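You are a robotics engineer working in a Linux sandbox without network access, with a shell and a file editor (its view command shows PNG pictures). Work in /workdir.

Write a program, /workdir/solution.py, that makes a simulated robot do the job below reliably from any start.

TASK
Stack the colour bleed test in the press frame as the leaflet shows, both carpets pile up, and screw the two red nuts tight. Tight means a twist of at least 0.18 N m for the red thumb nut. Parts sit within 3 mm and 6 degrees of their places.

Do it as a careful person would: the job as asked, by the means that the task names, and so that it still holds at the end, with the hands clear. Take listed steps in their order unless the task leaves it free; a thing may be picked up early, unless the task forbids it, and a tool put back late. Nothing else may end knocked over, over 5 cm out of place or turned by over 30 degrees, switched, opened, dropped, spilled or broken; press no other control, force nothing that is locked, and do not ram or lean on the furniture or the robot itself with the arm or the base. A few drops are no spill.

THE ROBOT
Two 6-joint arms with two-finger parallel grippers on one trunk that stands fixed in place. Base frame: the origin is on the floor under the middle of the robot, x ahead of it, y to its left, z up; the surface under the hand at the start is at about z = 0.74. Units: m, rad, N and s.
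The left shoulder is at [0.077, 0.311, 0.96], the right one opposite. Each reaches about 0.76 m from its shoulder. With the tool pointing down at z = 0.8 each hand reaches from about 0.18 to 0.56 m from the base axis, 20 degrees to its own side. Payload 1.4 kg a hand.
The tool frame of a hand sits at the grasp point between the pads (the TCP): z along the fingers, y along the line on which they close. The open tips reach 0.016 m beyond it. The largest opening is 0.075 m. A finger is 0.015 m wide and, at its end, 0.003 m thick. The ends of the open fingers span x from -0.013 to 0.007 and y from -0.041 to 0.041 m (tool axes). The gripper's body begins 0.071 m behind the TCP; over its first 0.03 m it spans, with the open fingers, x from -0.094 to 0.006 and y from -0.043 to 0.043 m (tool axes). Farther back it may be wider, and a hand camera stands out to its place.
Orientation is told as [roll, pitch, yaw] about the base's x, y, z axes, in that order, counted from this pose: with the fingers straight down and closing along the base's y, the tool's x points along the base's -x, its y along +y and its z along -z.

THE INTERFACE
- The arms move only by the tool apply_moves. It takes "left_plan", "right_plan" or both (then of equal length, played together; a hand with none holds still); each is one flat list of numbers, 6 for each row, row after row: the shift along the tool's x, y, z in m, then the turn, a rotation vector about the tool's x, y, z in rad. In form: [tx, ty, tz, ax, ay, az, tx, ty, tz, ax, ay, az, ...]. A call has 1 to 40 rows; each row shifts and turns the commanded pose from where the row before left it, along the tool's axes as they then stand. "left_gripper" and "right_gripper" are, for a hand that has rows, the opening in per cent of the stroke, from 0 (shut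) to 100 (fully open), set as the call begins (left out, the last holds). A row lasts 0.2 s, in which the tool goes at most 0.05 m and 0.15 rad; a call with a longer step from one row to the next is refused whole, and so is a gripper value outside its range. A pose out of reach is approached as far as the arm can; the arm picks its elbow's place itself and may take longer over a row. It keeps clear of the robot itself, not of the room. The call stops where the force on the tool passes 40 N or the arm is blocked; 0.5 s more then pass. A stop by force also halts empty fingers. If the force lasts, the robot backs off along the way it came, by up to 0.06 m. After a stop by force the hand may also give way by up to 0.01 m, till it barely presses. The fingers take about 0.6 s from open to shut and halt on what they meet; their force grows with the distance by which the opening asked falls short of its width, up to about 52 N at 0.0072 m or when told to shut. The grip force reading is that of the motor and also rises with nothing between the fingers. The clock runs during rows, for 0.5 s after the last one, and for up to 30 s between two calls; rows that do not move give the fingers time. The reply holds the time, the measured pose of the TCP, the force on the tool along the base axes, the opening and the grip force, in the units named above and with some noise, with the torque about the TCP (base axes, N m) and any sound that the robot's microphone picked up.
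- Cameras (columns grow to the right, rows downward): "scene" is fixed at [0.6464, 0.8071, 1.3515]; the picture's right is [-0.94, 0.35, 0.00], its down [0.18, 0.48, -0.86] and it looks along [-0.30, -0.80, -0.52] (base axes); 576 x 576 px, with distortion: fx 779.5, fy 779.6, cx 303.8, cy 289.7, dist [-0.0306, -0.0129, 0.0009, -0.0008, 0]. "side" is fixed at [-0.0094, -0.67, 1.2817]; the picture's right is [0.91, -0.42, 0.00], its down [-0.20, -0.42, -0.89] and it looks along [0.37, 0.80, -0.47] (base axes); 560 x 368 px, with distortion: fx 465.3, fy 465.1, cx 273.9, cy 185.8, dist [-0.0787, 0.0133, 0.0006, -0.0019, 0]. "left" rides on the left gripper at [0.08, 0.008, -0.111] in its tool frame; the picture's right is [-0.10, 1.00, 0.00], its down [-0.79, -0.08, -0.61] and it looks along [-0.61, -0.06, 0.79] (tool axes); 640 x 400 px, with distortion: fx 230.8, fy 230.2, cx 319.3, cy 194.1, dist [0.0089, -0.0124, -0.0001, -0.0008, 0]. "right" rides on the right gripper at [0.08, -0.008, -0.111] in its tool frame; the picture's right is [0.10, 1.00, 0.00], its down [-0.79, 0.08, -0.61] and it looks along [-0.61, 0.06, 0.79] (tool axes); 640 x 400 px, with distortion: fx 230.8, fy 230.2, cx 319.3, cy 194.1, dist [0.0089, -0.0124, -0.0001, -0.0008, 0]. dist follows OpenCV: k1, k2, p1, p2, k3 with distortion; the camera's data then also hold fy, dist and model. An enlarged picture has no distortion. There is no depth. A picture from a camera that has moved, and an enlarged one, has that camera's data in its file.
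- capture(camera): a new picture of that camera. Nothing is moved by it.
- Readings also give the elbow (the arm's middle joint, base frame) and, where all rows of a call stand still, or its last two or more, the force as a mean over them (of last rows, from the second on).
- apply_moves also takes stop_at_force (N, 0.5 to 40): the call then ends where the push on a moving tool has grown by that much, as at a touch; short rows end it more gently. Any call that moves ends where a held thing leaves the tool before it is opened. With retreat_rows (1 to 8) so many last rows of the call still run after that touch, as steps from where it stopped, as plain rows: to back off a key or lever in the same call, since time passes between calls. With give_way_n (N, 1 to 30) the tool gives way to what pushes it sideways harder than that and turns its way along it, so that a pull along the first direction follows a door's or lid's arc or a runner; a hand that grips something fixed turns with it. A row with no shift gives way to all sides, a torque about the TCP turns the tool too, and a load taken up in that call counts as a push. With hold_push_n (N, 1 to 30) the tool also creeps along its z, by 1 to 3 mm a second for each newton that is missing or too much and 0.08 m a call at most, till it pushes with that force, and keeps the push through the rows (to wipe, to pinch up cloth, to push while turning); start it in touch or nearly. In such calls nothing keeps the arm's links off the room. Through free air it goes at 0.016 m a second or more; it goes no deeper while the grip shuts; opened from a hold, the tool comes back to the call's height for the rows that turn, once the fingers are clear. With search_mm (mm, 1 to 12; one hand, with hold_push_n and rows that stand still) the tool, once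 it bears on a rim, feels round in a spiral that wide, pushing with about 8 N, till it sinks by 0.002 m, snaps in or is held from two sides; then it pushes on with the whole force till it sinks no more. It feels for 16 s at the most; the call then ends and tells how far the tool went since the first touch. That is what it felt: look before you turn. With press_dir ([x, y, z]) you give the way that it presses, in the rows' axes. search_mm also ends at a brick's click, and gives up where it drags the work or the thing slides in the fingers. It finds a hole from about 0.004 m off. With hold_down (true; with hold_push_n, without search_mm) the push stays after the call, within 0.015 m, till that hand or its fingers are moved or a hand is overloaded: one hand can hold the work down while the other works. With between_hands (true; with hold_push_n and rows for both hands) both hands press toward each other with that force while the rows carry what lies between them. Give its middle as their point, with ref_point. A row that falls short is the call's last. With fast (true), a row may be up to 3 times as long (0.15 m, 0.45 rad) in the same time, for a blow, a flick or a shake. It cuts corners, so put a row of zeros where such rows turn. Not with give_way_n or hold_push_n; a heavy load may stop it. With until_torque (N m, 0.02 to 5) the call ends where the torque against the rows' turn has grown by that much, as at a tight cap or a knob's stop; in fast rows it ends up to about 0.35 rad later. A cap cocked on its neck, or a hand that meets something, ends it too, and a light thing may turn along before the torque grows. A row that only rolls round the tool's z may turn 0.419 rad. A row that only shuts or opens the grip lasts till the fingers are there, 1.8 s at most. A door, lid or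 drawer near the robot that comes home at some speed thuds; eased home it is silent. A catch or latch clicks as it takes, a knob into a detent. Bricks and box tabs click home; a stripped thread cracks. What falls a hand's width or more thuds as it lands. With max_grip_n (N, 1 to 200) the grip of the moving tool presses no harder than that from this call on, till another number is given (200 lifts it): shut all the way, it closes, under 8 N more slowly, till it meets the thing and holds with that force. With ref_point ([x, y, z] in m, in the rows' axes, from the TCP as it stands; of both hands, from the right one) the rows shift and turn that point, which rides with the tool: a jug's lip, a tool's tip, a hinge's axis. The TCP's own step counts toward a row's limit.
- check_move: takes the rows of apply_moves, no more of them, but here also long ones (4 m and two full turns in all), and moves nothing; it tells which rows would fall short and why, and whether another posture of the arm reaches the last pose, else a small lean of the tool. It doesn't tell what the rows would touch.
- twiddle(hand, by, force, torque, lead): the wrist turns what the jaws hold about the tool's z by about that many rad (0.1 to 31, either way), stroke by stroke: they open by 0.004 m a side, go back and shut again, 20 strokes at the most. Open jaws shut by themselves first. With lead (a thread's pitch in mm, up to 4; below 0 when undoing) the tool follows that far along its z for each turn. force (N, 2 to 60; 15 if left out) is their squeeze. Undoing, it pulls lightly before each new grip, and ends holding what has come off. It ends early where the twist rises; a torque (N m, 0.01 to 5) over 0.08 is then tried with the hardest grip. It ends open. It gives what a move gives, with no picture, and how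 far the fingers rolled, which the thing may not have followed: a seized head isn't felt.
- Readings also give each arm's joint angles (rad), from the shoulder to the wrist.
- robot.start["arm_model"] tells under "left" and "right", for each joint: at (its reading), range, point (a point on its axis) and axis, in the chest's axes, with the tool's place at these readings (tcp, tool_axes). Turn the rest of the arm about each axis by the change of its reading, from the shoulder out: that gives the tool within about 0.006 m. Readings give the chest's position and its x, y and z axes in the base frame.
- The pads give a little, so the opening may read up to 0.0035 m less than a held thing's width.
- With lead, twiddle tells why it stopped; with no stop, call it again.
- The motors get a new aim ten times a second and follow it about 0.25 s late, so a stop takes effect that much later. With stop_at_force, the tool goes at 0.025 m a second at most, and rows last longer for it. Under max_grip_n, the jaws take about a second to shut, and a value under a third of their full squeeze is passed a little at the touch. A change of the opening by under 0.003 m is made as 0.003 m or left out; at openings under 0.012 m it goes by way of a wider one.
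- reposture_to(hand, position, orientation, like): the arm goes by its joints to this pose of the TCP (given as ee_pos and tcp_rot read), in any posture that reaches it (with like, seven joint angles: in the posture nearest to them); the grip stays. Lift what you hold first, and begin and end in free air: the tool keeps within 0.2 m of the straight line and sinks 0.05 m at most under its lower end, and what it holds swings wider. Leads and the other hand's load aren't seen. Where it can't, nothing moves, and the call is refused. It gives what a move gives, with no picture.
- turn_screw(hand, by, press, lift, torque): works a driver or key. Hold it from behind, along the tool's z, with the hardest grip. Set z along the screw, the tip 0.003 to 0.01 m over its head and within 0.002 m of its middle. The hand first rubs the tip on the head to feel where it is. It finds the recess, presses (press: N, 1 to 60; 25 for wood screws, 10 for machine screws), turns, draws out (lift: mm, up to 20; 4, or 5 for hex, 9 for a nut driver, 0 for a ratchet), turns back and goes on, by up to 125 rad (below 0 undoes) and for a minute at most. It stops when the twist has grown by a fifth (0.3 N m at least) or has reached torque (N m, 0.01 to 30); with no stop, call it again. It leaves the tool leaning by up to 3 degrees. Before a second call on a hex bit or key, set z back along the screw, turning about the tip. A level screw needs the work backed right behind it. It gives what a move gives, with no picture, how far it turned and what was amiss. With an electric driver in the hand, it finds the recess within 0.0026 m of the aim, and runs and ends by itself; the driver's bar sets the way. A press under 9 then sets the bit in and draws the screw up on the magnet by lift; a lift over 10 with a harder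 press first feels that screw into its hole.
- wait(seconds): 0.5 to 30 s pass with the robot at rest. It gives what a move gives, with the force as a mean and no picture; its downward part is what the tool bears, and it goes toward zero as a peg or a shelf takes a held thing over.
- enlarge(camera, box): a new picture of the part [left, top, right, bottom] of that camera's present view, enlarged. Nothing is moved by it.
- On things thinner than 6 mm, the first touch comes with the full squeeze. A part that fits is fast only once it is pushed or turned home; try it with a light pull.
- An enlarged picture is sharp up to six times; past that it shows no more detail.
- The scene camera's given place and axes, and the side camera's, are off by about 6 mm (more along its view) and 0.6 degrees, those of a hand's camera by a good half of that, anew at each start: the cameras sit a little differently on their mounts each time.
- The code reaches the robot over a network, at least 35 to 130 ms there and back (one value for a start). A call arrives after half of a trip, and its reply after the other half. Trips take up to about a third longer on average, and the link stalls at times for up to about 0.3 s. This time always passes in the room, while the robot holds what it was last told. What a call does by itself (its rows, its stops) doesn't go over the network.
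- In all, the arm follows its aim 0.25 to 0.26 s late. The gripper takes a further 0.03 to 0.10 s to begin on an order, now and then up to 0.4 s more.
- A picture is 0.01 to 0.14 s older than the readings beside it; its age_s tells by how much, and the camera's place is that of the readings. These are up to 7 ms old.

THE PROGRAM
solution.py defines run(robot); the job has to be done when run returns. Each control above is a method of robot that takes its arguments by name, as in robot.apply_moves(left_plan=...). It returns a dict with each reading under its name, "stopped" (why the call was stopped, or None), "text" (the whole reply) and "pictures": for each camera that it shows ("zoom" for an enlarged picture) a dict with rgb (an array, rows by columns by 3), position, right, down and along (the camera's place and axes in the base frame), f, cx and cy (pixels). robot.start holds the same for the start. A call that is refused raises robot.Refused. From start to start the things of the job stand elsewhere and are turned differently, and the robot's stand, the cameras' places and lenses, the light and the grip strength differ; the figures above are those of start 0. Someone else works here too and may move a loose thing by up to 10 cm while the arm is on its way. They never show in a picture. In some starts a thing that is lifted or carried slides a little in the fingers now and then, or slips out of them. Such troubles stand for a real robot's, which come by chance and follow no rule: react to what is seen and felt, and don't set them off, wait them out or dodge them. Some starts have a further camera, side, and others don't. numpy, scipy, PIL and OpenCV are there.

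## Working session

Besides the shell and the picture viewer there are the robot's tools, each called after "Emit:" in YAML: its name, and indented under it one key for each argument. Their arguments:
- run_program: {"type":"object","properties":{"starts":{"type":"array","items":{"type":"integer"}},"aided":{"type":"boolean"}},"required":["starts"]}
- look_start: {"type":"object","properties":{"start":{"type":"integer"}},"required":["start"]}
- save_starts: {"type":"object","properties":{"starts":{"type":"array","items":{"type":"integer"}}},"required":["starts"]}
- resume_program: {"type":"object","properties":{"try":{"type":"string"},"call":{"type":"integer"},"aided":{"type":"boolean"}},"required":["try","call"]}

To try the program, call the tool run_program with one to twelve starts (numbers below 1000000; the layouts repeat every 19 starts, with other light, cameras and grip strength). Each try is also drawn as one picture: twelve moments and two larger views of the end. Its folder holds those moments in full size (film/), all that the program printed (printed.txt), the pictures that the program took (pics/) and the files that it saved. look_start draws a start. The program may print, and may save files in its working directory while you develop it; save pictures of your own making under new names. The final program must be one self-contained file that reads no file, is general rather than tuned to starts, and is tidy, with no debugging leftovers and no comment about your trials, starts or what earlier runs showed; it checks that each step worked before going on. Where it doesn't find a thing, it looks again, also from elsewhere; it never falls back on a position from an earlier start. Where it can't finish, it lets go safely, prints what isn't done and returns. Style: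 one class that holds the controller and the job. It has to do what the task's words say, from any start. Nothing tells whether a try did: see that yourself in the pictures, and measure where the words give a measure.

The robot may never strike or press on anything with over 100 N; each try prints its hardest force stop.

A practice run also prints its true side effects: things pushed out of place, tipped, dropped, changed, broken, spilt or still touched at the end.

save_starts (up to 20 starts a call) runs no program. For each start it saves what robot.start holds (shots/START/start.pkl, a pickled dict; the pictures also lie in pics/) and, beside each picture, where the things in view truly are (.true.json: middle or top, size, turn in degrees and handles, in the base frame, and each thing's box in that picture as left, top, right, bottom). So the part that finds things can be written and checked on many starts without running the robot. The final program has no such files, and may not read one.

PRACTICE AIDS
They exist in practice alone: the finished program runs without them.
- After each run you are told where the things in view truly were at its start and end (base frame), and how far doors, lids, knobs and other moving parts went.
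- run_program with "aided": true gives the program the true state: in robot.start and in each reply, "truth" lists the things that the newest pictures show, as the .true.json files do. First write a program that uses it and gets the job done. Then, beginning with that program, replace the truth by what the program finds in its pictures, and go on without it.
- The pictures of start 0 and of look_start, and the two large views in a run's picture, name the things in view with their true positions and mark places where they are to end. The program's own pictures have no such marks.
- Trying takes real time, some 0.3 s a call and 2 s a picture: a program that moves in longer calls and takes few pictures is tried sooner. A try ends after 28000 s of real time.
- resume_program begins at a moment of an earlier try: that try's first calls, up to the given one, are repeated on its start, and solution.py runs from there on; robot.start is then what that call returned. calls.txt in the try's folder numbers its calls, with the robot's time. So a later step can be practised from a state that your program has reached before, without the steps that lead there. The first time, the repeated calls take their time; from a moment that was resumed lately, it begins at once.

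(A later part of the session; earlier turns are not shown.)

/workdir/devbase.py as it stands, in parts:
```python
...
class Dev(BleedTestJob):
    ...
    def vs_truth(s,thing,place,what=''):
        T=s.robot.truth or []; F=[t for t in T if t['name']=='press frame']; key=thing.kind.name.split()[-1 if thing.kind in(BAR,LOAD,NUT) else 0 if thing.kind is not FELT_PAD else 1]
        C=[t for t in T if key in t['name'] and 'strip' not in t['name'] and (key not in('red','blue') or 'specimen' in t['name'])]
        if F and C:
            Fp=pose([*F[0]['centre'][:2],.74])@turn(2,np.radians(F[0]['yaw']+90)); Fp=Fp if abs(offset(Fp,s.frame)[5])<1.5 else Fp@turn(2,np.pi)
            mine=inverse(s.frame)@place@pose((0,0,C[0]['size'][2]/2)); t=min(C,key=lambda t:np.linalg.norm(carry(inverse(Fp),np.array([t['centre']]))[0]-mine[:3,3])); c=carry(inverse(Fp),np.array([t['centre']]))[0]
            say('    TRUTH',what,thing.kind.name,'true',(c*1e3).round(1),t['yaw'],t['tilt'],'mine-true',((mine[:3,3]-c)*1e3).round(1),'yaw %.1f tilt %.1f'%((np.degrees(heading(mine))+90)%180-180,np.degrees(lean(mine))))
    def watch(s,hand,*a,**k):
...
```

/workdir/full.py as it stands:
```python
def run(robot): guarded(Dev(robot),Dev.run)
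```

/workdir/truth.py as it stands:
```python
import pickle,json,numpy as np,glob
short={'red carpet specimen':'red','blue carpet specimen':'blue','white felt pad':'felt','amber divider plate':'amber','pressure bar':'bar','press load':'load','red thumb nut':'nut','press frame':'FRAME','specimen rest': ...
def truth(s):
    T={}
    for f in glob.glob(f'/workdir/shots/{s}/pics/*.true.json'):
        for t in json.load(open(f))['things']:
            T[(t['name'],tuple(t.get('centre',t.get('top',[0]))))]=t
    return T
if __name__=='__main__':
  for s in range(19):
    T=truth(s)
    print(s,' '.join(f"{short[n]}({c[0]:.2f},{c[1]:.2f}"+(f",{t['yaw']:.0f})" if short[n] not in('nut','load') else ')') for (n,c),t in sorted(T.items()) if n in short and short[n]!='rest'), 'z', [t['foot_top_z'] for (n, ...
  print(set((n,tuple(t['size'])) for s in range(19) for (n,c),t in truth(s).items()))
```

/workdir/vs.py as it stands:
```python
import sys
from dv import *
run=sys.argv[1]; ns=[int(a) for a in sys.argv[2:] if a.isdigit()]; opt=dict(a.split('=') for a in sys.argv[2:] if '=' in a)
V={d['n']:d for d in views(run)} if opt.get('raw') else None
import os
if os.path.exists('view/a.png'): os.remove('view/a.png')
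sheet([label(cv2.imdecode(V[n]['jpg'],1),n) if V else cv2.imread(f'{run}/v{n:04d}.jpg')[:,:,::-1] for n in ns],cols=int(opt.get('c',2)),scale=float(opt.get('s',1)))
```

Emit:
run_program:
  starts: [1,2,3,4,5,6,7,8,9,11,12,15]
  aided: true

```text
start 1: the program ran to its end; ended at 541 s after 408 calls; force stops 0; side effects: none; picture: runs/023_start1/film.png
truly, at the start (base frame, m): red carpet specimen middle [0.426, 0.209, 0.757], turned -83.0 degrees; white felt pad middle [0.501, 0.216, 0.755], turned -82.0 degrees; amber divider plate middle [0.578, -0.184, 0.755], turned -89.0 degrees; blue carpet specimen middle [0.503, -0.188, 0.757], turned -85.0 degrees; white felt pad middle [0.576, 0.223, 0.755], turned -87.0 degrees; pressure bar middle [0.31, 0.036, 0.754], turned -77.0 degrees; press load middle [0.557, -0.33, 0.771], turned -49.0 degrees; red thumb nut middle [0.333, -0.285, 0.75], turned -125.0 degrees; red thumb nut middle [0.38, -0.185, 0.75], turned -163.0 degrees; blue tube plug middle [0.326, 0.403, 0.747], turned 1.0 degrees; blue tube plug middle [0.406, 0.403, 0.747], turned 1.0 degrees; green tube plug middle [0.286, 0.583, 0.747], turned 1.0 degrees; green tube plug middle [0.366, 0.583, 0.747], turned 1.0 degrees; specimen rest middle [0.54, -0.186, 0.746], turned -87.0 degrees; yellow tube plug middle [0.446, 0.583, 0.747], turned 1.0 degrees; press frame middle [0.485, -0.025, 0.783], turned -90.0 degrees
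truly, at the end (base frame, m): red carpet specimen middle [0.485, -0.024, 0.76], turned -90.0 degrees; white felt pad middle [0.486, -0.025, 0.768], turned -90.0 degrees; amber divider plate middle [0.486, -0.026, 0.774], turned -90.0 degrees; blue carpet specimen middle [0.485, -0.015, 0.789], turned -91.0 degrees; white felt pad middle [0.482, -0.025, 0.796], turned -86.0 degrees; pressure bar middle [0.31, 0.036, 0.754], turned -77.0 degrees; press load middle [0.557, -0.33, 0.771], turned -49.0 degrees; red thumb nut middle [0.333, -0.285, 0.75], turned -125.0 degrees; red thumb nut middle [0.38, -0.185, 0.75], turned -163.0 degrees; blue tube plug middle [0.326, 0.403, 0.747], turned 1.0 degrees; blue tube plug middle [0.406, 0.403, 0.747], turned 1.0 degrees; green tube plug middle [0.286, 0.583, 0.747], turned 1.0 degrees; green tube plug middle [0.366, 0.583, 0.747], turned 1.0 degrees; yellow tube plug middle [0.446, 0.583, 0.747], turned 1.0 degrees; specimen rest middle [0.501, 0.216, 0.746], turned -85.0 degrees; red carpet strip middle [0.175, -0.762, 0.788], turned -180.0 degrees
Trying again: the white felt does not lie right.
Trying again: the white felt does not go down into its place.
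Trying again: the white felt does not go down into its place.
Trying again: the white felt is not where it was.
Trying again: the white felt does not go down into its place.
Trying again: the white felt does not go down into its place.
Trying again: the right hand was stopped on its way.
Trying again: the right hand was stopped on its way.
Not done: the white felt is not in its place. Left to do: white felt, pressure bar, press load, thumb nut, thumb nut, tightening the nuts.

start 2: the program ran to its end; ended at 479 s after 179 calls; force stops 0; side effects: none; picture: runs/023_start2/film.png
truly, at the start (base frame, m): red carpet specimen middle [0.46, 0.141, 0.757], turned -93.0 degrees; white felt pad middle [0.534, 0.134, 0.755], turned -92.0 degrees; amber divider plate middle [0.556, -0.298, 0.755], turned -70.0 degrees; blue carpet specimen middle [0.487, -0.326, 0.757], turned -66.0 degrees; white felt pad middle [0.609, 0.128, 0.755], turned -97.0 degrees; pressure bar middle [0.331, -0.094, 0.754], turned -65.0 degrees; press load middle [0.587, -0.043, 0.771], turned 83.0 degrees; red thumb nut middle [0.364, -0.301, 0.75], turned 0.0 degrees; red thumb nut middle [0.402, -0.225, 0.75], turned 11.0 degrees; press frame middle [0.485, -0.075, 0.783], turned -90.0 degrees; specimen rest middle [0.521, -0.312, 0.746], turned -68.0 degrees; specimen rest middle [0.534, 0.134, 0.746], turned -95.0 degrees; blue tube plug middle [0.326, 0.353, 0.747], turned 1.0 degrees; blue tube plug middle [0.406, 0.353, 0.747], turned 1.0 degrees
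truly, at the end (base frame, m): red carpet specimen middle [0.485, -0.074, 0.76], turned -90.0 degrees; white felt pad middle [0.534, 0.134, 0.755], turned -92.0 degrees; amber divider plate middle [0.556, -0.298, 0.755], turned -70.0 degrees; blue carpet specimen middle [0.487, -0.326, 0.757], turned -66.0 degrees; white felt pad middle [0.609, 0.128, 0.755], turned -97.0 degrees; pressure bar middle [0.331, -0.094, 0.754], turned -65.0 degrees; press load middle [0.587, -0.043, 0.771], turned 83.0 degrees; red thumb nut middle [0.364, -0.301, 0.75], turned 0.0 degrees; red thumb nut middle [0.402, -0.225, 0.75], turned 11.0 degrees; blue tube plug middle [0.326, 0.353, 0.747], turned 1.0 degrees; blue tube plug middle [0.406, 0.353, 0.747], turned 1.0 degrees; green tube plug middle [0.366, 0.533, 0.747], turned 1.0 degrees; yellow tube plug middle [0.446, 0.533, 0.747], turned 1.0 degrees; specimen rest middle [0.521, -0.312, 0.746], turned -68.0 degrees
Trying again: no hand can bring the white felt to its place.
Trying again: no hand can bring the white felt to its place.
Trying again: no hand can bring the white felt to its place.
Trying again: no hand can bring the white felt to its place.
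Trying again: no hand can bring the white felt to its place.
Trying again: no hand can bring the white felt to its place.
Trying again: no hand can bring the white felt to its place.
Trying again: no hand can bring the white felt to its place.
Not done: the white felt is not in its place. Left to do: white felt, amber plate, blue carpet, white felt, pressure bar, press load, thumb nut, thumb nut, tightening the nuts.

start 3: the program ran to its end; ended at 1136 s after 651 calls; force stops 0; side effects: none; picture: runs/023_start3/film.png
truly, at the start (base frame, m): red carpet specimen middle [0.34, 0.174, 0.757], turned -99.0 degrees; white felt pad middle [0.413, 0.159, 0.755], turned -98.0 degrees; amber divider plate middle [0.489, -0.254, 0.755], turned -81.0 degrees; blue carpet specimen middle [0.416, -0.269, 0.757], turned -77.0 degrees; white felt pad middle [0.487, 0.144, 0.755], turned -103.0 degrees; pressure bar middle [0.529, -0.067, 0.754], turned 95.0 degrees; press load middle [0.247, -0.112, 0.771], turned -123.0 degrees; red thumb nut middle [0.342, -0.028, 0.75], turned -81.0 degrees; red thumb nut middle [0.354, -0.081, 0.75], turned -140.0 degrees; specimen rest middle [0.413, 0.159, 0.746], turned -101.0 degrees; press frame middle [0.435, -0.075, 0.783], turned -90.0 degrees; specimen rest middle [0.453, -0.262, 0.746], turned -79.0 degrees; blue tube plug middle [0.356, 0.353, 0.747], turned 1.0 degrees; blue tube plug middle [0.276, 0.353, 0.747], turned 1.0 degrees; leaflet middle [0.686, -0.093, 0.873], turned -92.0 degrees
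truly, at the end (base frame, m): red carpet specimen middle [0.436, -0.076, 0.76], turned -90.0 degrees; white felt pad middle [0.436, -0.075, 0.789], turned -90.0 degrees; amber divider plate middle [0.435, -0.074, 0.773], turned -90.0 degrees; blue carpet specimen middle [0.435, -0.074, 0.781], turned 90.0 degrees; white felt pad middle [0.435, -0.076, 0.768], turned -90.0 degrees; pressure bar middle [0.436, -0.074, 0.805], turned 90.0 degrees; press load middle [0.436, -0.075, 0.832], turned -96.0 degrees; red thumb nut middle [0.435, -0.003, 0.811], turned -81.0 degrees; red thumb nut middle [0.435, -0.147, 0.811], turned 168.0 degrees; blue tube plug middle [0.276, 0.353, 0.747], turned 1.0 degrees; blue tube plug middle [0.356, 0.353, 0.747], turned 1.0 degrees; green tube plug middle [0.236, 0.533, 0.747], turned 1.0 degrees; green tube plug middle [0.316, 0.533, 0.747], turned 1.0 degrees; yellow tube plug middle [0.396, 0.533, 0.747], turned 1.0 degrees; specimen rest middle [0.453, -0.262, 0.746], turned -79.0 degrees; specimen rest middle [0.413, 0.159, 0.746], turned -101.0 degrees
Trying again: the pressure bar does not go down into its place.
Trying again: the pressure bar is not seen in the fingers.
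Trying again: the thumb nut is not where it was.
Trying again: the thumb nut does not go down into its place.
The test is stacked and both thumb nuts are tight.

start 4: the program ran to its end; ended at 454 s after 324 calls; force stops 0; side effects: bl top is still touched; picture: runs/023_start4/film.png
truly, at the start (base frame, m): red carpet specimen middle [0.304, 0.267, 0.757], turned -110.0 degrees; white felt pad middle [0.373, 0.239, 0.755], turned -109.0 degrees; amber divider plate middle [0.443, -0.211, 0.755], turned -79.0 degrees; blue carpet specimen middle [0.369, -0.227, 0.757], turned -75.0 degrees; white felt pad middle [0.443, 0.212, 0.755], turned -114.0 degrees; pressure bar middle [0.212, 0.079, 0.754], turned -82.0 degrees; press load middle [0.271, -0.159, 0.771], turned -114.0 degrees; red thumb nut middle [0.3, -0.051, 0.75], turned 67.0 degrees; red thumb nut middle [0.467, -0.018, 0.75], turned -129.0 degrees; specimen rest middle [0.373, 0.239, 0.746], turned -112.0 degrees; specimen rest middle [0.406, -0.219, 0.746], turned -77.0 degrees; press frame middle [0.385, 0.025, 0.783], turned -90.0 degrees; blue tube plug middle [0.306, 0.453, 0.747], turned 1.0 degrees; blue tube plug middle [0.226, 0.453, 0.747], turned 1.0 degrees; leaflet middle [0.626, 0.006, 0.873], turned -94.0 degrees
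truly, at the end (base frame, m): red carpet specimen middle [0.384, 0.024, 0.76], turned 90.0 degrees; white felt pad middle [0.384, 0.025, 0.79], turned 90.0 degrees; amber divider plate middle [0.386, 0.026, 0.774], turned -90.0 degrees; blue carpet specimen middle [0.385, 0.026, 0.782], turned -90.0 degrees; white felt pad middle [0.385, 0.025, 0.768], turned 90.0 degrees; pressure bar middle [0.244, -0.392, 0.942], turned -98.0 degrees; press load middle [0.271, -0.159, 0.771], turned -114.0 degrees; red thumb nut middle [0.3, -0.051, 0.75], turned 67.0 degrees; red thumb nut middle [0.467, -0.018, 0.75], turned -129.0 degrees; blue tube plug middle [0.226, 0.453, 0.747], turned 1.0 degrees; blue tube plug middle [0.306, 0.453, 0.747], turned 1.0 degrees; specimen rest middle [0.373, 0.239, 0.746], turned -112.0 degrees; specimen rest middle [0.406, -0.219, 0.746], turned -77.0 degrees; green tube plug middle [0.266, 0.633, 0.747], turned 1.0 degrees; green tube plug middle [0.186, 0.633, 0.747], turned 1.0 degrees; yellow tube plug middle [0.346, 0.633, 0.747], turned 1.0 degrees
Trying again: the press frame is not seen in its place.
Trying again: the press frame is not seen in its place.
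Trying again: the right hand was stopped on its way.
Trying again: the right hand was stopped on its way.
Trying again: the right hand was stopped on its way.
Trying again: the right hand was stopped on its way.
Trying again: the right hand was stopped on its way.
Trying again: the right hand was stopped on its way.
Not done: the pressure bar is not in its place. Left to do: pressure bar, press load, thumb nut, thumb nut, tightening the nuts.

start 5: the program ran to its end; ended at 333 s after 142 calls; force stops 0; side effects: none; picture: runs/023_start5/film.png
truly, at the start (base frame, m): red carpet specimen middle [0.236, 0.162, 0.757], turned -96.0 degrees; white felt pad middle [0.31, 0.152, 0.755], turned -95.0 degrees; amber divider plate middle [0.481, -0.234, 0.755], turned -85.0 degrees; blue carpet specimen middle [0.406, -0.243, 0.757], turned -81.0 degrees; white felt pad middle [0.384, 0.141, 0.755], turned -100.0 degrees; pressure bar middle [0.236, -0.072, 0.754], turned -127.0 degrees; press load middle [0.3, -0.294, 0.771], turned 138.0 degrees; red thumb nut middle [0.482, 0.014, 0.75], turned -19.0 degrees; red thumb nut middle [0.319, -0.216, 0.75], turned 109.0 degrees; specimen rest middle [0.31, 0.152, 0.746], turned -98.0 degrees; specimen rest middle [0.443, -0.239, 0.746], turned -83.0 degrees; press frame middle [0.385, -0.025, 0.783], turned -90.0 degrees; leaflet middle [0.635, -0.043, 0.873], turned -89.0 degrees; blue tube plug middle [0.306, 0.403, 0.747], turned 1.0 degrees; blue tube plug middle [0.226, 0.403, 0.747], turned 1.0 degrees
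truly, at the end (base frame, m): red carpet specimen middle [0.236, 0.162, 0.757], turned -96.0 degrees; white felt pad middle [0.31, 0.152, 0.755], turned -95.0 degrees; amber divider plate middle [0.481, -0.234, 0.755], turned -85.0 degrees; blue carpet specimen middle [0.406, -0.243, 0.757], turned -81.0 degrees; white felt pad middle [0.384, 0.141, 0.755], turned -100.0 degrees; pressure bar middle [0.236, -0.072, 0.754], turned -127.0 degrees; press load middle [0.3, -0.294, 0.771], turned 138.0 degrees; red thumb nut middle [0.482, 0.014, 0.75], turned -19.0 degrees; red thumb nut middle [0.319, -0.216, 0.75], turned 109.0 degrees; blue tube plug middle [0.226, 0.403, 0.747], turned 1.0 degrees; blue tube plug middle [0.306, 0.403, 0.747], turned 1.0 degrees; specimen rest middle [0.31, 0.152, 0.746], turned -98.0 degrees; specimen rest middle [0.443, -0.239, 0.746], turned -83.0 degrees; red carpet strip middle [0.075, -0.762, 0.788], turned -180.0 degrees
Trying again: no hand can bring the red carpet to its place.
Trying again: no hand can bring the red carpet to its place.
Trying again: no hand can bring the red carpet to its place.
Trying again: no hand can bring the red carpet to its place.
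Trying again: no hand can bring the red carpet to its place.
Trying again: no hand can bring the red carpet to its place.
Trying again: no hand can bring the red carpet to its place.
Trying again: no hand can bring the red carpet to its place.
Not done: the red carpet is not in its place. Left to do: red carpet, white felt, amber plate, blue carpet, white felt, pressure bar, press load, thumb nut, thumb nut, tightening the nuts.

start 6: the program ran to its end; ended at 481 s after 342 calls; force stops 0; side effects: bl top is still touched; picture: runs/023_start6/film.png
truly, at the start (base frame, m): red carpet specimen middle [0.256, 0.266, 0.757], turned -73.0 degrees; white felt pad middle [0.328, 0.285, 0.755], turned -72.0 degrees; amber divider plate middle [0.427, -0.094, 0.755], turned -69.0 degrees; blue carpet specimen middle [0.358, -0.124, 0.757], turned -65.0 degrees; white felt pad middle [0.401, 0.304, 0.755], turned -77.0 degrees; pressure bar middle [0.226, 0.044, 0.754], turned -109.0 degrees; press load middle [0.491, 0.022, 0.771], turned 71.0 degrees; red thumb nut middle [0.498, 0.108, 0.75], turned 29.0 degrees; red thumb nut middle [0.257, -0.109, 0.75], turned -38.0 degrees; specimen rest middle [0.328, 0.285, 0.746], turned -75.0 degrees; press frame middle [0.385, 0.075, 0.783], turned -90.0 degrees; blue tube plug middle [0.306, 0.503, 0.747], turned 1.0 degrees; blue tube plug middle [0.226, 0.503, 0.747], turned 1.0 degrees; red carpet strip middle [0.075, -0.662, 0.788], turned -180.0 degrees; orange seal ring middle [0.22, -0.715, 0.748], turned -180.0 degrees; specimen rest middle [0.393, -0.109, 0.746], turned -67.0 degrees
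truly, at the end (base frame, m): red carpet specimen middle [0.386, 0.076, 0.76], turned -90.0 degrees; white felt pad middle [0.384, 0.076, 0.768], turned -90.0 degrees; amber divider plate middle [0.385, 0.076, 0.774], turned -90.0 degrees; blue carpet specimen middle [0.385, 0.076, 0.782], turned -90.0 degrees; white felt pad middle [0.384, 0.072, 0.792], turned -91.0 degrees; pressure bar middle [0.248, -0.395, 0.96], turned 85.0 degrees; press load middle [0.491, 0.022, 0.771], turned 71.0 degrees; red thumb nut middle [0.498, 0.108, 0.75], turned 29.0 degrees; red thumb nut middle [0.257, -0.109, 0.75], turned -38.0 degrees; blue tube plug middle [0.226, 0.503, 0.747], turned 1.0 degrees; blue tube plug middle [0.306, 0.503, 0.747], turned 1.0 degrees; specimen rest middle [0.328, 0.285, 0.746], turned -75.0 degrees; green tube plug middle [0.266, 0.683, 0.747], turned 1.0 degrees; green tube plug middle [0.186, 0.683, 0.747], turned 1.0 degrees; red carpet strip middle [0.075, -0.662, 0.788], turned -180.0 degrees; yellow tube plug middle [0.346, 0.683, 0.747], turned 1.0 degrees
Trying again: the pressure bar does not go down into its place.
Trying again: the pressure bar does not go down into its place.
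Trying again: the right hand was stopped on its way.
Trying again: the right hand was stopped on its way.
Trying again: the right hand was stopped on its way.
Trying again: the right hand was stopped on its way.
Trying again: the right hand was stopped on its way.
Trying again: the right hand was stopped on its way.
Not done: the pressure bar is not in its place. Left to do: pressure bar, press load, thumb nut, thumb nut, tightening the nuts.

start 7: the program ran to its end; ended at 758 s after 534 calls; force stops 0; side effects: none; picture: runs/023_start7/film.png
truly, at the start (base frame, m): red carpet specimen middle [0.413, 0.223, 0.757], turned -78.0 degrees; white felt pad middle [0.487, 0.236, 0.755], turned -77.0 degrees; amber divider plate middle [0.594, -0.172, 0.755], turned -58.0 degrees; blue carpet specimen middle [0.532, -0.215, 0.757], turned -54.0 degrees; white felt pad middle [0.561, 0.249, 0.755], turned -82.0 degrees; pressure bar middle [0.315, 0.053, 0.754], turned -68.0 degrees; press load middle [0.314, -0.168, 0.771], turned 146.0 degrees; red thumb nut middle [0.418, -0.111, 0.75], turned 9.0 degrees; red thumb nut middle [0.4, -0.225, 0.75], turned 8.0 degrees; press frame middle [0.485, 0.025, 0.783], turned -90.0 degrees; specimen rest middle [0.487, 0.236, 0.746], turned -80.0 degrees; specimen rest middle [0.563, -0.193, 0.746], turned -56.0 degrees; blue tube plug middle [0.326, 0.453, 0.747], turned 1.0 degrees; blue tube plug middle [0.406, 0.453, 0.747], turned 1.0 degrees
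truly, at the end (base frame, m): red carpet specimen middle [0.486, 0.025, 0.76], turned -90.0 degrees; white felt pad middle [0.486, 0.013, 0.792], turned -90.0 degrees; amber divider plate middle [0.486, 0.024, 0.774], turned 90.0 degrees; blue carpet specimen middle [0.486, 0.024, 0.782], turned 90.0 degrees; white felt pad middle [0.486, 0.024, 0.768], turned -90.0 degrees; pressure bar middle [0.315, 0.053, 0.754], turned -68.0 degrees; press load middle [0.314, -0.168, 0.771], turned 146.0 degrees; red thumb nut middle [0.418, -0.111, 0.75], turned 9.0 degrees; red thumb nut middle [0.4, -0.225, 0.75], turned 8.0 degrees; blue tube plug middle [0.326, 0.453, 0.747], turned 1.0 degrees; blue tube plug middle [0.406, 0.453, 0.747], turned 1.0 degrees; green tube plug middle [0.366, 0.633, 0.747], turned 1.0 degrees; specimen rest middle [0.487, 0.236, 0.746], turned -80.0 degrees; red carpet strip middle [0.175, -0.712, 0.788], turned -180.0 degrees; yellow tube plug middle [0.446, 0.633, 0.747], turned 1.0 degrees; cream carpet strip middle [0.085, -0.712, 0.788], turned -180.0 degrees
Trying again: the white felt does not lie right.
Trying again: the white felt does not lie right.
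Trying again: the white felt does not lie right.
Trying again: the white felt does not go down into its place.
Trying again: the white felt does not lie right.
Trying again: the white felt does not lie right.
Trying again: the white felt does not go down into its place.
Trying again: the white felt does not go down into its place.
Not done: the white felt is not in its place. Left to do: white felt, pressure bar, press load, thumb nut, thumb nut, tightening the nuts.

start 8: the program ran to its end; ended at 1103 s after 624 calls; force stops 0; side effects: none; picture: runs/023_start8/film.png
truly, at the start (base frame, m): red carpet specimen middle [0.401, 0.226, 0.757], turned -100.0 degrees; white felt pad middle [0.475, 0.211, 0.755], turned -99.0 degrees; amber divider plate middle [0.416, -0.197, 0.755], turned -117.0 degrees; blue carpet specimen middle [0.348, -0.166, 0.757], turned -113.0 degrees; white felt pad middle [0.548, 0.195, 0.755], turned -104.0 degrees; pressure bar middle [0.313, 0.096, 0.754], turned 97.0 degrees; press load middle [0.583, 0.082, 0.771], turned -107.0 degrees; red thumb nut middle [0.514, -0.11, 0.75], turned -126.0 degrees; red thumb nut middle [0.608, -0.056, 0.75], turned 27.0 degrees; specimen rest middle [0.475, 0.211, 0.746], turned -102.0 degrees; press frame middle [0.485, 0.025, 0.783], turned -90.0 degrees; blue tube plug middle [0.326, 0.453, 0.747], turned 1.0 degrees; blue tube plug middle [0.406, 0.453, 0.747], turned 1.0 degrees; red carpet strip middle [0.175, -0.712, 0.788], turned -180.0 degrees; specimen rest middle [0.382, -0.182, 0.746], turned -115.0 degrees; cream carpet strip middle [0.085, -0.712, 0.788], turned -180.0 degrees
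truly, at the end (base frame, m): red carpet specimen middle [0.485, 0.025, 0.76], turned -90.0 degrees; white felt pad middle [0.484, 0.026, 0.768], turned -90.0 degrees; amber divider plate middle [0.484, 0.024, 0.773], turned -90.0 degrees; blue carpet specimen middle [0.485, 0.026, 0.781], turned -90.0 degrees; white felt pad middle [0.484, 0.024, 0.789], turned -90.0 degrees; pressure bar middle [0.485, 0.025, 0.805], turned 90.0 degrees; press load middle [0.485, 0.025, 0.832], turned -107.0 degrees; red thumb nut middle [0.485, -0.047, 0.811], turned -131.0 degrees; red thumb nut middle [0.484, 0.097, 0.811], turned 0.0 degrees; blue tube plug middle [0.326, 0.453, 0.747], turned 1.0 degrees; blue tube plug middle [0.406, 0.453, 0.747], turned 1.0 degrees; green tube plug middle [0.286, 0.633, 0.747], turned 1.0 degrees; specimen rest middle [0.382, -0.182, 0.746], turned -115.0 degrees; green tube plug middle [0.366, 0.633, 0.747], turned 1.0 degrees; red carpet strip middle [0.175, -0.712, 0.788], turned -180.0 degrees; specimen rest middle [0.474, 0.211, 0.746], turned -102.0 degrees
Trying again: the white felt does not go down into its place.
Trying again: the white felt does not go down into its place.
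The test is stacked and both thumb nuts are tight.

start 9: the program ran to its end; ended at 413 s after 305 calls; force stops 0; side effects: none; picture: runs/023_start9/film.png
truly, at the start (base frame, m): red carpet specimen middle [0.281, 0.269, 0.757], turned -61.0 degrees; white felt pad middle [0.348, 0.303, 0.755], turned -60.0 degrees; amber divider plate middle [0.436, -0.116, 0.755], turned -83.0 degrees; blue carpet specimen middle [0.362, -0.127, 0.757], turned -79.0 degrees; white felt pad middle [0.415, 0.336, 0.755], turned -65.0 degrees; pressure bar middle [0.251, 0.061, 0.754], turned 100.0 degrees; press load middle [0.279, -0.106, 0.771], turned 62.0 degrees; red thumb nut middle [0.281, -0.184, 0.75], turned -21.0 degrees; red thumb nut middle [0.495, -0.028, 0.75], turned -92.0 degrees; specimen rest middle [0.348, 0.303, 0.746], turned -63.0 degrees; specimen rest middle [0.399, -0.121, 0.746], turned -81.0 degrees; press frame middle [0.385, 0.075, 0.783], turned -90.0 degrees; blue tube plug middle [0.306, 0.503, 0.747], turned 1.0 degrees; blue tube plug middle [0.226, 0.503, 0.747], turned 1.0 degrees; leaflet middle [0.697, 0.025, 0.873], turned -93.0 degrees
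truly, at the end (base frame, m): red carpet specimen middle [0.385, 0.075, 0.76], turned -89.0 degrees; white felt pad middle [0.348, 0.303, 0.755], turned -60.0 degrees; amber divider plate middle [0.436, -0.116, 0.755], turned -83.0 degrees; blue carpet specimen middle [0.362, -0.127, 0.757], turned -79.0 degrees; white felt pad middle [0.386, 0.074, 0.768], turned -90.0 degrees; pressure bar middle [0.252, 0.061, 0.754], turned 100.0 degrees; press load middle [0.279, -0.106, 0.771], turned 62.0 degrees; red thumb nut middle [0.281, -0.184, 0.75], turned -21.0 degrees; red thumb nut middle [0.495, -0.028, 0.75], turned -92.0 degrees; blue tube plug middle [0.226, 0.503, 0.747], turned 1.0 degrees; blue tube plug middle [0.306, 0.503, 0.747], turned 1.0 degrees; specimen rest middle [0.348, 0.303, 0.746], turned -63.0 degrees; red carpet strip middle [0.075, -0.662, 0.788], turned -180.0 degrees; green tube plug middle [0.266, 0.683, 0.747], turned 1.0 degrees; green tube plug middle [0.186, 0.683, 0.747], turned 1.0 degrees; yellow tube plug middle [0.346, 0.683, 0.747], turned 1.0 degrees
Trying again: the red carpet does not go down into its place.
Trying again: the white felt does not go down into its place.
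Trying again: the white felt slipped out of the fingers.
Trying again: the fingers did not close on the white felt.
Trying again: the fingers did not close on the white felt.
Trying again: the white felt slipped out of the fingers.
Trying again: the white felt is not where it was.
Trying again: the press frame is not seen in its place.
Trying again: the press frame is not seen in its place.
Not done: the white felt is not in its place. Left to do: white felt, amber plate, blue carpet, white felt, pressure bar, press load, thumb nut, thumb nut, tightening the nuts.

start 11: the program ran to its end; ended at 501 s after 345 calls; force stops 0; side effects: none; picture: runs/023_start11/film.png
truly, at the start (base frame, m): red carpet specimen middle [0.338, 0.222, 0.757], turned -55.0 degrees; white felt pad middle [0.401, 0.263, 0.755], turned -54.0 degrees; amber divider plate middle [0.506, -0.215, 0.755], turned -110.0 degrees; blue carpet specimen middle [0.435, -0.192, 0.757], turned -106.0 degrees; white felt pad middle [0.464, 0.303, 0.755], turned -59.0 degrees; pressure bar middle [0.247, 0.066, 0.754], turned -95.0 degrees; press load middle [0.547, -0.04, 0.771], turned 110.0 degrees; red thumb nut middle [0.275, -0.215, 0.75], turned -91.0 degrees; red thumb nut middle [0.326, -0.064, 0.75], turned 97.0 degrees; press frame middle [0.435, 0.025, 0.783], turned -90.0 degrees; specimen rest middle [0.401, 0.263, 0.746], turned -57.0 degrees; specimen rest middle [0.47, -0.204, 0.746], turned -108.0 degrees; blue tube plug middle [0.276, 0.453, 0.747], turned 1.0 degrees; blue tube plug middle [0.356, 0.453, 0.747], turned 1.0 degrees
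truly, at the end (base frame, m): 
Trying again: the white felt does not go down into its place.
Trying again: the white felt does not go down into its place.
Trying again: the white felt does not go down into its place.
Trying again: the white felt does not go down into its place.
Trying again: the white felt does not go down into its place.
Trying again: the white felt does not go down into its place.
Trying again: the white felt slipped out of the fingers.
Trying again: the white felt does not go down into its place.
Not done: the white felt is not in its place. Left to do: white felt, amber plate, blue carpet, white felt, pressure bar, press load, thumb nut, thumb nut, tightening the nuts.

start 12: the program ran to its end; ended at 458 s after 350 calls; force stops 0; side effects: bl top is still touched; picture: runs/023_start12/film.png
truly, at the start (base frame, m): red carpet specimen middle [0.233, 0.156, 0.757], turned -53.0 degrees; white felt pad middle [0.294, 0.199, 0.755], turned -52.0 degrees; amber divider plate middle [0.454, -0.215, 0.755], turned -82.0 degrees; blue carpet specimen middle [0.38, -0.229, 0.757], turned -78.0 degrees; white felt pad middle [0.356, 0.242, 0.755], turned -57.0 degrees; pressure bar middle [0.202, -0.009, 0.754], turned 74.0 degrees; press load middle [0.298, -0.171, 0.771], turned -167.0 degrees; red thumb nut middle [0.301, -0.092, 0.75], turned 73.0 degrees; red thumb nut middle [0.199, -0.273, 0.75], turned 115.0 degrees; specimen rest middle [0.417, -0.222, 0.746], turned -80.0 degrees; specimen rest middle [0.294, 0.199, 0.746], turned -55.0 degrees; press frame middle [0.385, -0.025, 0.783], turned -90.0 degrees; leaflet middle [0.605, -0.02, 0.873], turned -90.0 degrees; blue tube plug middle [0.306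, 0.403, 0.747], turned 1.0 degrees; blue tube plug middle [0.226, 0.403, 0.747], turned 1.0 degrees
truly, at the end (base frame, m): red carpet specimen middle [0.411, -0.023, 0.76], turned -107.0 degrees; white felt pad middle [0.409, -0.025, 0.768], turned -107.0 degrees; amber divider plate middle [0.41, -0.023, 0.774], turned -107.0 degrees; blue carpet specimen middle [0.41, -0.023, 0.782], turned -107.0 degrees; white felt pad middle [0.411, -0.025, 0.79], turned -107.0 degrees; pressure bar middle [0.253, 0.398, 0.96], turned 141.0 degrees; press load middle [0.298, -0.171, 0.771], turned -167.0 degrees; red thumb nut middle [0.301, -0.092, 0.75], turned 73.0 degrees; red thumb nut middle [0.199, -0.273, 0.75], turned 115.0 degrees; blue tube plug middle [0.226, 0.403, 0.747], turned 1.0 degrees; blue tube plug middle [0.306, 0.403, 0.747], turned 1.0 degrees; green tube plug middle [0.266, 0.583, 0.747], turned 1.0 degrees; green tube plug middle [0.186, 0.583, 0.747], turned 1.0 degrees; specimen rest middle [0.295, 0.199, 0.746], turned -55.0 degrees; yellow tube plug middle [0.346, 0.583, 0.747], turned 1.0 degrees; specimen rest middle [0.417, -0.222, 0.746], turned -80.0 degrees
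Trying again: the press frame is not seen in its place.
Trying again: the press frame is not seen in its place.
Trying again: the left hand was stopped on its way.
Trying again: the left hand was stopped on its way.
Trying again: the left hand was stopped on its way.
Trying again: the left hand was stopped on its way.
Trying again: the left hand was stopped on its way.
Trying again: the left hand was stopped on its way.
Not done: the pressure bar is not in its place. Left to do: pressure bar, press load, thumb nut, thumb nut, tightening the nuts.

start 15: the program ran to its end; ended at 719 s after 498 calls; force stops 0; side effects: none; picture: runs/023_start15/film.png
truly, at the start (base frame, m): red carpet specimen middle [0.429, 0.179, 0.757], turned -87.0 degrees; white felt pad middle [0.504, 0.179, 0.755], turned -86.0 degrees; amber divider plate middle [0.491, -0.239, 0.755], turned -98.0 degrees; blue carpet specimen middle [0.417, -0.231, 0.757], turned -94.0 degrees; white felt pad middle [0.579, 0.18, 0.755], turned -91.0 degrees; pressure bar middle [0.345, 0.091, 0.754], turned -83.0 degrees; press load middle [0.6, -0.32, 0.771], turned 111.0 degrees; red thumb nut middle [0.364, -0.051, 0.75], turned -73.0 degrees; red thumb nut middle [0.43, -0.01, 0.75], turned -85.0 degrees; specimen rest middle [0.454, -0.235, 0.746], turned -96.0 degrees; specimen rest middle [0.504, 0.179, 0.746], turned -89.0 degrees; press frame middle [0.535, -0.025, 0.783], turned -90.0 degrees; blue tube plug middle [0.376, 0.403, 0.747], turned 1.0 degrees; blue tube plug middle [0.456, 0.403, 0.747], turned 1.0 degrees
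truly, at the end (base frame, m): red carpet specimen middle [0.535, -0.024, 0.76], turned -90.0 degrees; white felt pad middle [0.535, -0.026, 0.768], turned -90.0 degrees; amber divider plate middle [0.534, -0.026, 0.774], turned -90.0 degrees; blue carpet specimen middle [0.536, -0.025, 0.782], turned -90.0 degrees; white felt pad middle [0.536, -0.026, 0.79], turned -90.0 degrees; pressure bar middle [0.348, 0.095, 0.756], turned -118.0 degrees; press load middle [0.6, -0.32, 0.771], turned 111.0 degrees; red thumb nut middle [0.364, -0.051, 0.75], turned -73.0 degrees; red thumb nut middle [0.43, -0.01, 0.75], turned -85.0 degrees; blue tube plug middle [0.376, 0.403, 0.747], turned 1.0 degrees; green tube plug middle [0.336, 0.583, 0.747], turned 1.0 degrees; blue tube plug middle [0.456, 0.403, 0.747], turned 1.0 degrees; green tube plug middle [0.416, 0.583, 0.747], turned 1.0 degrees; specimen rest middle [0.454, -0.235, 0.746], turned -96.0 degrees; yellow tube plug middle [0.496, 0.583, 0.747], turned 1.0 degrees; red carpet strip middle [0.225, -0.762, 0.788], turned -180.0 degrees
Trying again: the white felt does not go down into its place.
Trying again: the pressure bar does not go down into its place.
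Trying again: the pressure bar does not go down into its place.
Trying again: the pressure bar does not go down into its place.
Trying again: the pressure bar does not go down into its place.
Trying again: the pressure bar does not go down into its place.
Trying again: the pressure bar does not go down into its place.
Trying again: the pressure bar is not where it was.
Trying again: the pressure bar does not go down into its place.
Not done: the pressure bar is not in its place. Left to do: pressure bar, press load, thumb nut, thumb nut, tightening the nuts.
```

```bash
cd /workdir
cat > lg.sh <<'E'
#!/bin/bash
# lg.sh run part  -> compact log of one part
awk -v p="$2" '/^PART/{on=($2==p)} on' /workdir/runs/$1/out.txt | sed -e 's/ lag \[[^]]*\]//' -e 's/  */ /g' -e 's/\[ /[/g' -e 's/press frame/frame/' | cut -c1-${3:-150}
E
chmod +x lg.sh; for s in 1 3 4 6 7 8 9 11 12 15; do echo "== $s"; grep -E "TRUTH" runs/023_start$s/out.txt | grep -v END | awk '{$1="";print}' | sed -e 's/true \[[^]]*\]//' -e 's/  */ /g' -e 's/ yaw [-0-9.]*//' -e 's/mine-true//' | awk '{printf "%s |", $0} END{print ""}' | sed -e 's/white felt/F/g;s/red carpet/R/g;s/blue carpet/B/g;s/amber plate/A/g;s/pressure bar/BAR/g;s/thumb nut/N/g;s/press load/L/g;s/lifted/^/g;s/tilt /t/g;s/\[ /[/g' | cut -c1-900; done 2>&1 | head -8
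```

```text
== 1
 ^ R -83.0 1  [2.6 -0.3 0.6] t0.4 | R -89.0 0  [-0.1 -0.1 -2.3] t0.5 | R -90.0 1  [0.2 -0.3 -1.7] t0.9 | ^ F -82.0 1  [2.3 -0.8 0.8] t0.7 | F -90.0 0  [-0.1 -0.3 -1.3] t0.2 | F -90.0 0  [0.2 0.3 -1.5] t0.6 | ^ A -89.0 1  [-0.9 2.3 -5.3] t0.5 | A -90.0 0  [0.2 1.8 -2.2] t0.7 | A -90.0 1  [-0.4 0.8 -2.9] t0.7 | ^ B -85.0 1  [-2.1 -1. 0.1] t0.7 | B -90.0 1  [0.2 0.2 -1.9] t0.1 | B -90.0 1  [-0.1 -0.3 -1.9] t0.4 | ^ F -87.0 0  [2.1 -3.2 2.6] t0.6 | F -90.0 1  [-0.3 3.5 -1.6] t0.8 | F -91.0 1  [0.2 3.6 -1.2] t0.2 | FOUND F -90.0 3  [-0.1 -3.3 -1. ] t0.3 | ^ F -91.0 3  [-2.2 -0.9 -2.2] t1.0 | F -90.0 2  [0.2 -1.8 -1.1] t1.0 | F -90.0 0  [-0.2 -1.9 -0.9] t0.3 | F -90.0 8  [-0.4 -2.1 -1.1] t8.3 | F -90.0 0  [-0.3 -1.2 -0.8] t0.2 | FOUND F -90.0 9  [1.5 -2.9 1.5] t6.7 | ^ F -90.0 8  [-1. -1.6 -0.8] t9.1 | F -90.0 1  [-0.5 -1.8 -1.7] t0.2 | F -90.0 3  [-1.9 -2.4 -0.2] t3.0 | F -89.0 10  [-2.2 -2.5
== 3
 ^ R -99.0 1  [-2.3 -0.7 -1.5] t0.9 | R -90.0 0  [0.2 -0.6 -1.8] t0.2 | R -90.0 0  [0. -0.4 -1.3] t0.1 | ^ F -104.0 0  [0. 0.4 0.6] t0.6 | F -90.0 0  [0.2 0.4 -1.3] t0.1 | F -90.0 0  [-0.1 0.6 -0.7] t0.2 | ^ A -81.0 1  [0.9 -2. -0.5] t0.8 | A -90.0 0  [-0. -0.5 -0.2] t0.7 | A -90.0 1  [0.5 -1.1 -0.2] t0.3 | ^ B -77.0 1  [2.2 -0.9 -1.1] t1.0 | B 90.0 1  [0.2 -0.5 -0.8] t0.6 | B 90.0 0  [0.1 -1. -1.4] t0.3 | ^ F -99.0 1  [-1.4 0.2 3.5] t1.6 | F -90.0 1  [-0.6 -0.6 -1.8] t0.7 | F -90.0 0  [0.1 0.4 -1.7] t0.1 | ^ BAR 95.0 1  [1.4 -0.5 -0.5] t0.8 | BAR 90.0 1  [-0.6 -0.2 -0.5] t0.5 | BAR 90.0 0  [-0.9 0.3 -0.7] t0.6 | ^ BAR 97.0 1  [-0.6 0.6 -0.6] t0.4 | BAR 90.0 2  [-1.3 -0.4 -0.3] t1.0 | BAR 90.0 1  [-0.7 0.2 -0.2] t0.4 | ^ L -124.0 1  [1.3 3.1 -0.6] t1.0 | L -96.0 3  [-0.5 1.6 0.2] t0.4 | L -95.0 3  [-0.3 1.2 -0.5] t0.1 | FOUND N -81.0 0  [0.7 0.6 -0.6] t0.3 | ^ N -80.0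 0  [1. 1. -2.7] t1.
== 4
 ^ R -110.0 0  [-0.8 0.4 0.6] t0.1 | R 91.0 1  [0.1 0.7 -0.4] t0.4 | R 90.0 0  [-0. 0.9 -0.7] t0.1 | ^ F -113.0 1  [-0.3 -0.6 1.6] t0.8 | F 91.0 1  [-0.2 1.8 -0.4] t1.2 | F 90.0 0  [0.4 1. 0.1] t0.3 | ^ A -79.0 1  [0.4 -0.8 1.3] t1.3 | A -90.0 1  [-0.2 -0.3 -0.2] t1.0 | A -90.0 1  [-0. -0.7 -0.9] t0.3 | ^ B -75.0 0  [0.9 -1.5 -2.6] t0.6 | B -90.0 0  [0.2 -0.7 -0.5] t0.4 | B -90.0 1  [0. -0.4 -1.3] t0.4 | ^ F -109.0 0  [-0.7 -0.2 5. ] t0.8 | F 90.0 1  [-0.3 0.3 -0.1] t0.7 | F 90.0 1  [-0.5 1.3 -0.3] t0.5 | ^ BAR -82.0 0  [-0.7 0. -2. ] t1.3 |
== 6
 ^ R -73.0 1  [-0.2 0.2 -0.9] t0.7 | R -90.0 1  [0.6 -0.2 -1.3] t0.6 | R -90.0 1  [0.2 -0.8 -1.4] t0.4 | ^ F -74.0 0  [1.8 -1. 1.9] t0.7 | F -90.0 1  [-0.4 -0.8 -1.6] t0.4 | F -90.0 0  [0.1 -0. -2.1] t0.4 | ^ A -69.0 1  [-0.3 0.9 -1.1] t0.8 | A -90.0 0  [0.3 0.8 -1.5] t0.5 | A -90.0 0  [0.2 0.4 -1.9] t0.2 | ^ B -65.0 0  [1. -0.1 0.5] t0.1 | B -90.0 0  [0.3 -0.8 -2.3] t0.9 | B -90.0 1  [0. -0.8 -2.4] t0.1 | ^ F -77.0 1  [0.1 -0.1 0.9] t0.8 | F -90.0 1  [-0.6 3.3 0. ] t0.4 | F -91.0 1  [0.1 3.9 0. ] t0.4 | ^ BAR -109.0 0  [-0.2 -1.6 -2.5] t0.4 | BAR 91.0 1  [0.4 0.4 -1.3] t1.1 | BAR 91.0 0  [0. 0.7 -1.7] t0.1 | BAR 90.0 2  [-1. 0.5 -0.5] t1.4 | BAR 90.0 1  [-1.3 0. -0.6] t0.8 |
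```

```bash
cd /workdir && ./lg.sh 023_start11 1 | head -70
```

```text
PART 1 white felt 134 166.7
 PICK left cost 1.3 yaw -56 tilt 14 shift [0. 0.0032 0.0173]
 fit 137 white felt 0.86 144 [-4.1 -1.3 0.6 -0.3 -0.2 13.6]
 step 138 err [0. 0.5 0.9 -0.2 -2.2 -2.1] F [0.5, 0.1, 1.0]
 fit 140 white felt 0.82 144 [-0.5 0. -0.1 -0.6 -0.5 -0.6]
 step 141 err [-0.7 0.7 0.1 1.3 -0.3 2.8] F [4.2, -0.2, -1.8]
 step 142 err [-0.6 0.7 0.6 0.7 -0.7 3.8] F [0.6, 0.2, 0.4]
 step 143 err [-1.1 0.7 -0.3 0.4 1.5 5.8] F [0.7, 0.5, 0.6]
 squeeze 144 0.0396 12.5
 fit 147 ? 0.67 96 [-0.6 0.7 -0.4 -1.4 0.4 6.3]
 fit 147 ? 0.82 97 [-0.1 0.1 -0.9 -14.9 -8.5 7.4]
 TRUTH lifted white felt true [-33. 237. 44.] -54.0 0 mine-true [-2. 2.5 1.5] yaw -54.1 tilt 0.8
 fit 150 frame 0.79 259 [0.5 0.4 0.6 17.3 -3. 1.1]
 fit 150 ? 0.85 95 [-0.1 0.1 0. -0.2 -0. 0.4]
 fit 150 ? 0.86 95 [-0.1 -0.2 -0.2 -4.4 0.1 0.6]
 TRUTH white felt true [4. -3. 82.] -90.0 1 mine-true [-0.4 3.6 -1.1] yaw -89.6 tilt 1.1
 step 151 err [-3.1 0.7 0.9 -5.8 3.6 -3. ] F [-3.1, 2.9, 0.7]
 step 152 err [-3.3 0.5 -1.9 -0.2 11.3 -5.6] F [-2.9, 2.2, 0.7]
 fit 154 frame 0.77 276 [-0.4 -0.4 -0.6 -1.1 -0.3 -0.9]
 fit 154 ? 0.58 94 [0. 0.5 -0.9 -0.1 0.4 2.2]
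 fit 154 ? 0.86 100 [-0. 0.6 -3.7 45.3 -0.7 2. ]
 TRUTH white felt true [-1. -3. 58.] -90.0 5 mine-true [0. 3.4 -0.3] yaw -90.1 tilt 2.9
 step 155 err [-2.4 1.4 -3. 20.5 -1.7 -3. ] F [4.6, -2.9, -1.0]
 step 156 err [-1.9 1.3 -0.6 12.1 3.3 0.3] F [0.8, -0.6, -0.8]
 step 157 err [-1.9 0.1 2. 5.1 4.3 -4.6] F [3.4, -1.5, 0.7]
 step 158 err [3. -2.8 4.3 -14.2 -14.3 -1.4] F [3.4, -2.0, 2.1]
 WIGGLE 159 0.003 [0.6 -2.2 -1.3 -10.5 1.2 -1.6]
 WIGGLE 160 0.005 [1.3 0.3 0.2 -0.3 -2.2 -1. ]
 REGROUP 160 Trouble('the white felt does not go down into its place')
 fit 165 frame 0.78 259 [0.4 0.5 0.7 -1.9 0.2 1.9]
 fit 165 ? 0.75 100 [0.1 0.5 0.4 -0.6 0.1 0.6]
 fit 165 ? 0.85 99 [0. -0.2 0.1 -20.3 0.5 0.9]
 TRUTH white felt true [1. -4. 74.] -90.0 1 mine-true [0.2 3.8 -0.5] yaw -90.1 tilt 0.9
 step 166 err [-0.8 2.3 2.3 -2.9 -0.4 -0.1] F [0.9, 0.5, -0.7]
 step 167 err [0.6 -0.9 5.4 -8.7 -6.7 -1.6] F [-0.6, 0.2, 0.4]
 fit 169 frame 0.80 261 [-0.3 -0. -0.6 0.7 0.8 -0.8]
 fit 169 ? 0.85 100 [-0. 0.1 0.1 -0. 0.4 2.4]
 fit 169 ? 0.85 100 [-0. 0.2 0.3 1.2 0.3 2.5]
 TRUTH white felt true [3. -5. 69.] -90.0 2 mine-true [-0.2 3.6 -0.4] yaw -90.0 tilt 0.6
 step 170 err [-1. -0. 1.8 -8.6 -8.7 0.3] F [1.2, 0.6, -0.6]
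 step 171 err [-0.9 0. -1.4 3.3 5.2 1.4] F [-5.3, 3.5, 0.2]
 step 172 err [-0.7 -0.5 1.3 1.4 2. 0.4] F [4.7, -2.7, 1.8]
 step 173 err [-1.1 -0.7 2.3 -0.2 1. -0.3] F [1.4, 0.3, 3.8]
 step 174 err [-0.9 -0.7 5.2 -1.2 -0.1 0.4] F [0.4, 0.0, 3.3]
 WIGGLE 175 0.003 [0.9 -0.3 -3.2 0.1 -3.4 0.3]
 step 176 err [-0.1 -0.8 6.1 -2.1 -5.3 0.2] F [-1.0, 0.6, 3.3]
 WIGGLE 177 0.003 [0.4 -0.5 -5.6 1.4 3.5 -0.5]
 step 178 err [0.6 -1.7 5.8 -2.7 -4.3 -0.8] F [-0.5, 0.5, 3.8]
 WIGGLE 179 0.003 [0.1 0.2 -0.4 -0.7 -2.1 3.5]
 WIGGLE 180 0.005 [0.1 0.4 0.4 4.7 0.6 -0.2]
 REGROUP 180 Trouble('the white felt does not go down into its place')
 step 184 err [0.2 -0.6 0.9 -0.3 -4.5 -3.8] F [0.9, -0.5, -0.1]
 step 185 err [0.7 -0.6 4.2 -1.1 -5. 1.8] F [-3.0, 0.2, 2.7]
 step 186 err [1.6 -0.9 3.3 -1.9 -6.1 2.4] F [-4.2, -0.5, 4.8]
 step 187 err [1.8 -1. 2.2 -2.8 -6.5 2.1] F [-1.7, -0.6, 5.5]
 before release [-34.3 238.6 -15.4 -15.3 -3.2 627. ]
 squeeze 189 0.0581 0.0
 PICK left cost 1.3 yaw -55 tilt 15 shift [0. 0.0032 0.0173]
 fit 193 white felt 0.87 144 [2.4 -0.9 0.5 -0.1 -0.1 0.9]
 step 194 err [0.4 0.3 2.1 -3. -4.7 -4.4] F [0.4, 1.1, 0.1]
 fit 196 white felt 0.85 144 [-0.2 0.4 0.2 -0.3 -0.2 0.9]
 step 197 err [-2. -0.1 0.4 -1.4 3.8 1.1] F [0.4, -0.2, 1.2]
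 step 198 err [-0.5 -0.5 -0.1 -2. 2.9 -1. ] F [0.1, -0.2, 2.3]
 step 199 err [-0.5 -0.5 -0.9 -2.5 -2.6 3.5] F [3.4, -0.6, -1.1]
 squeeze 200 0.0392 9.3
 fit 203 ? 0.80 99 [-0.7 1. 0.1 -1.2 0.8 5.6]
 fit 203 ? 0.82 100 [-0.8 1. 0.2 -3.3 -0.9 5.1]
 TRUTH lifted white felt true [-30. 236. 44.] -54.0 0 mine-true [-2.3 3.5 -2. ] yaw -53.7 tilt 0.7
 fit 206 frame 0.77 253 [0.1 -0.1 0.6 3.8 -1. -1.3]
 fit 206 ? 0.85 98 [-0.1 0.3 0.3 -0.4 -0.2 -0.1]
```

```bash
cd /workdir && cat dv.py | head -40; python vs.py runs/023_start11 140 147 169 196
```

```text
import json,pickle,glob,sys,time
import lib
from lib import *
np.set_printoptions(precision=4,suppress=True,linewidth=200)
def loadpic(f):
    p=json.load(open(f[:-4]+'.json')); p['rgb']=cv2.imread(f)[:,:,::-1].copy(); return p
def rpose(r,h): return pose(r[h+'_ee_pos'],Rotation.from_euler('xyz',r[h+'_tcp_rot']).as_matrix()@POINTING_DOWN)
def dots(v,line,im=None,k=1,col=None):
    if im is None: im=cv2.resize(v.rgb,None,fx=k,fy=k,interpolation=cv2.INTER_CUBIC)
    for i,u in enumerate(line.spots):
        c=col or ((0,255,0) if not hasattr(line,'support') or line.support[i]>.5 else (255,0,255))
        cv2.circle(im,tuple((((u+.5)*k-.5)*16).astype(int)),12,c,-1,cv2.LINE_AA,4)
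    return im
def label(im,t):
    im=np.ascontiguousarray(im); cv2.putText(im,str(t),(3,14),0,.5,(0,0,0),3); cv2.putText(im,str(t),(3,14),0,.5,(255,255,0),1); return im
def sheet(ims,out='/workdir/view/a.png',cols=3,scale=1):
    h=max(i.shape[0] for i in ims);w=max(i.shape[1] for i in ims)
    M=np.zeros((h*((len(ims)+cols-1)//cols),w*cols,3),np.uint8)
    for k,i in enumerate(ims): M[k//cols*h:k//cols*h+i.shape[0],k%cols*w:k%cols*w+i.shape[1]]=i
    if scale!=1: M=cv2.resize(M,None,fx=scale,fy=scale,interpolation=cv2.INTER_AREA)
    cv2.imwrite(out,M[:,:,::-1])
def views(run): return pickle.load(open(run+'/views.pkl','rb'))
def toview(d,camera=None):
    v=prepared(dict(rgb=cv2.imdecode(d['jpg'],1),f=d['focal'][0],fy=d['focal'][1],cx=d['centre'][0],cy=d['centre'][1]),d['camera'] if camera is None else camera); return v
def jobof(run,name='state'):
    j=BleedTestJob.__new__(BleedTestJob); j.__dict__.update(pickle.load(open(f'{run}/{name}.pkl','rb'))); return j
import truth as _truth
def true_things(s,frame):
    """truth of layout s in my frame: list of (kind,pose of foot)"""
    T=_truth.truth(s%19); Fc=[c for n,c in T if n=='press frame'][0]; M=frame@inverse(pose([Fc[0],Fc[1],.74])); out=[]
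    for (n,c),t in T.items():
        k=_truth.short.get(n,n)
        if k in('red','blue','felt','amber','bar','load','nut','leaflet'): out.append((k,M@pose([c[0],c[1],t['foot_top_z'][0]])@turn(2,np.radians(t['yaw']+90))))
    return out
def recal(j,d):
    h=j.hands[d['hand']=='right']; tool=corrected(h.arm,h.errors,d['joints'],d['ways'],d['payload']); v=toview(d,tool@h.mount); v.hand=(hand_shape(d['opening'],.002),tool); return v
```

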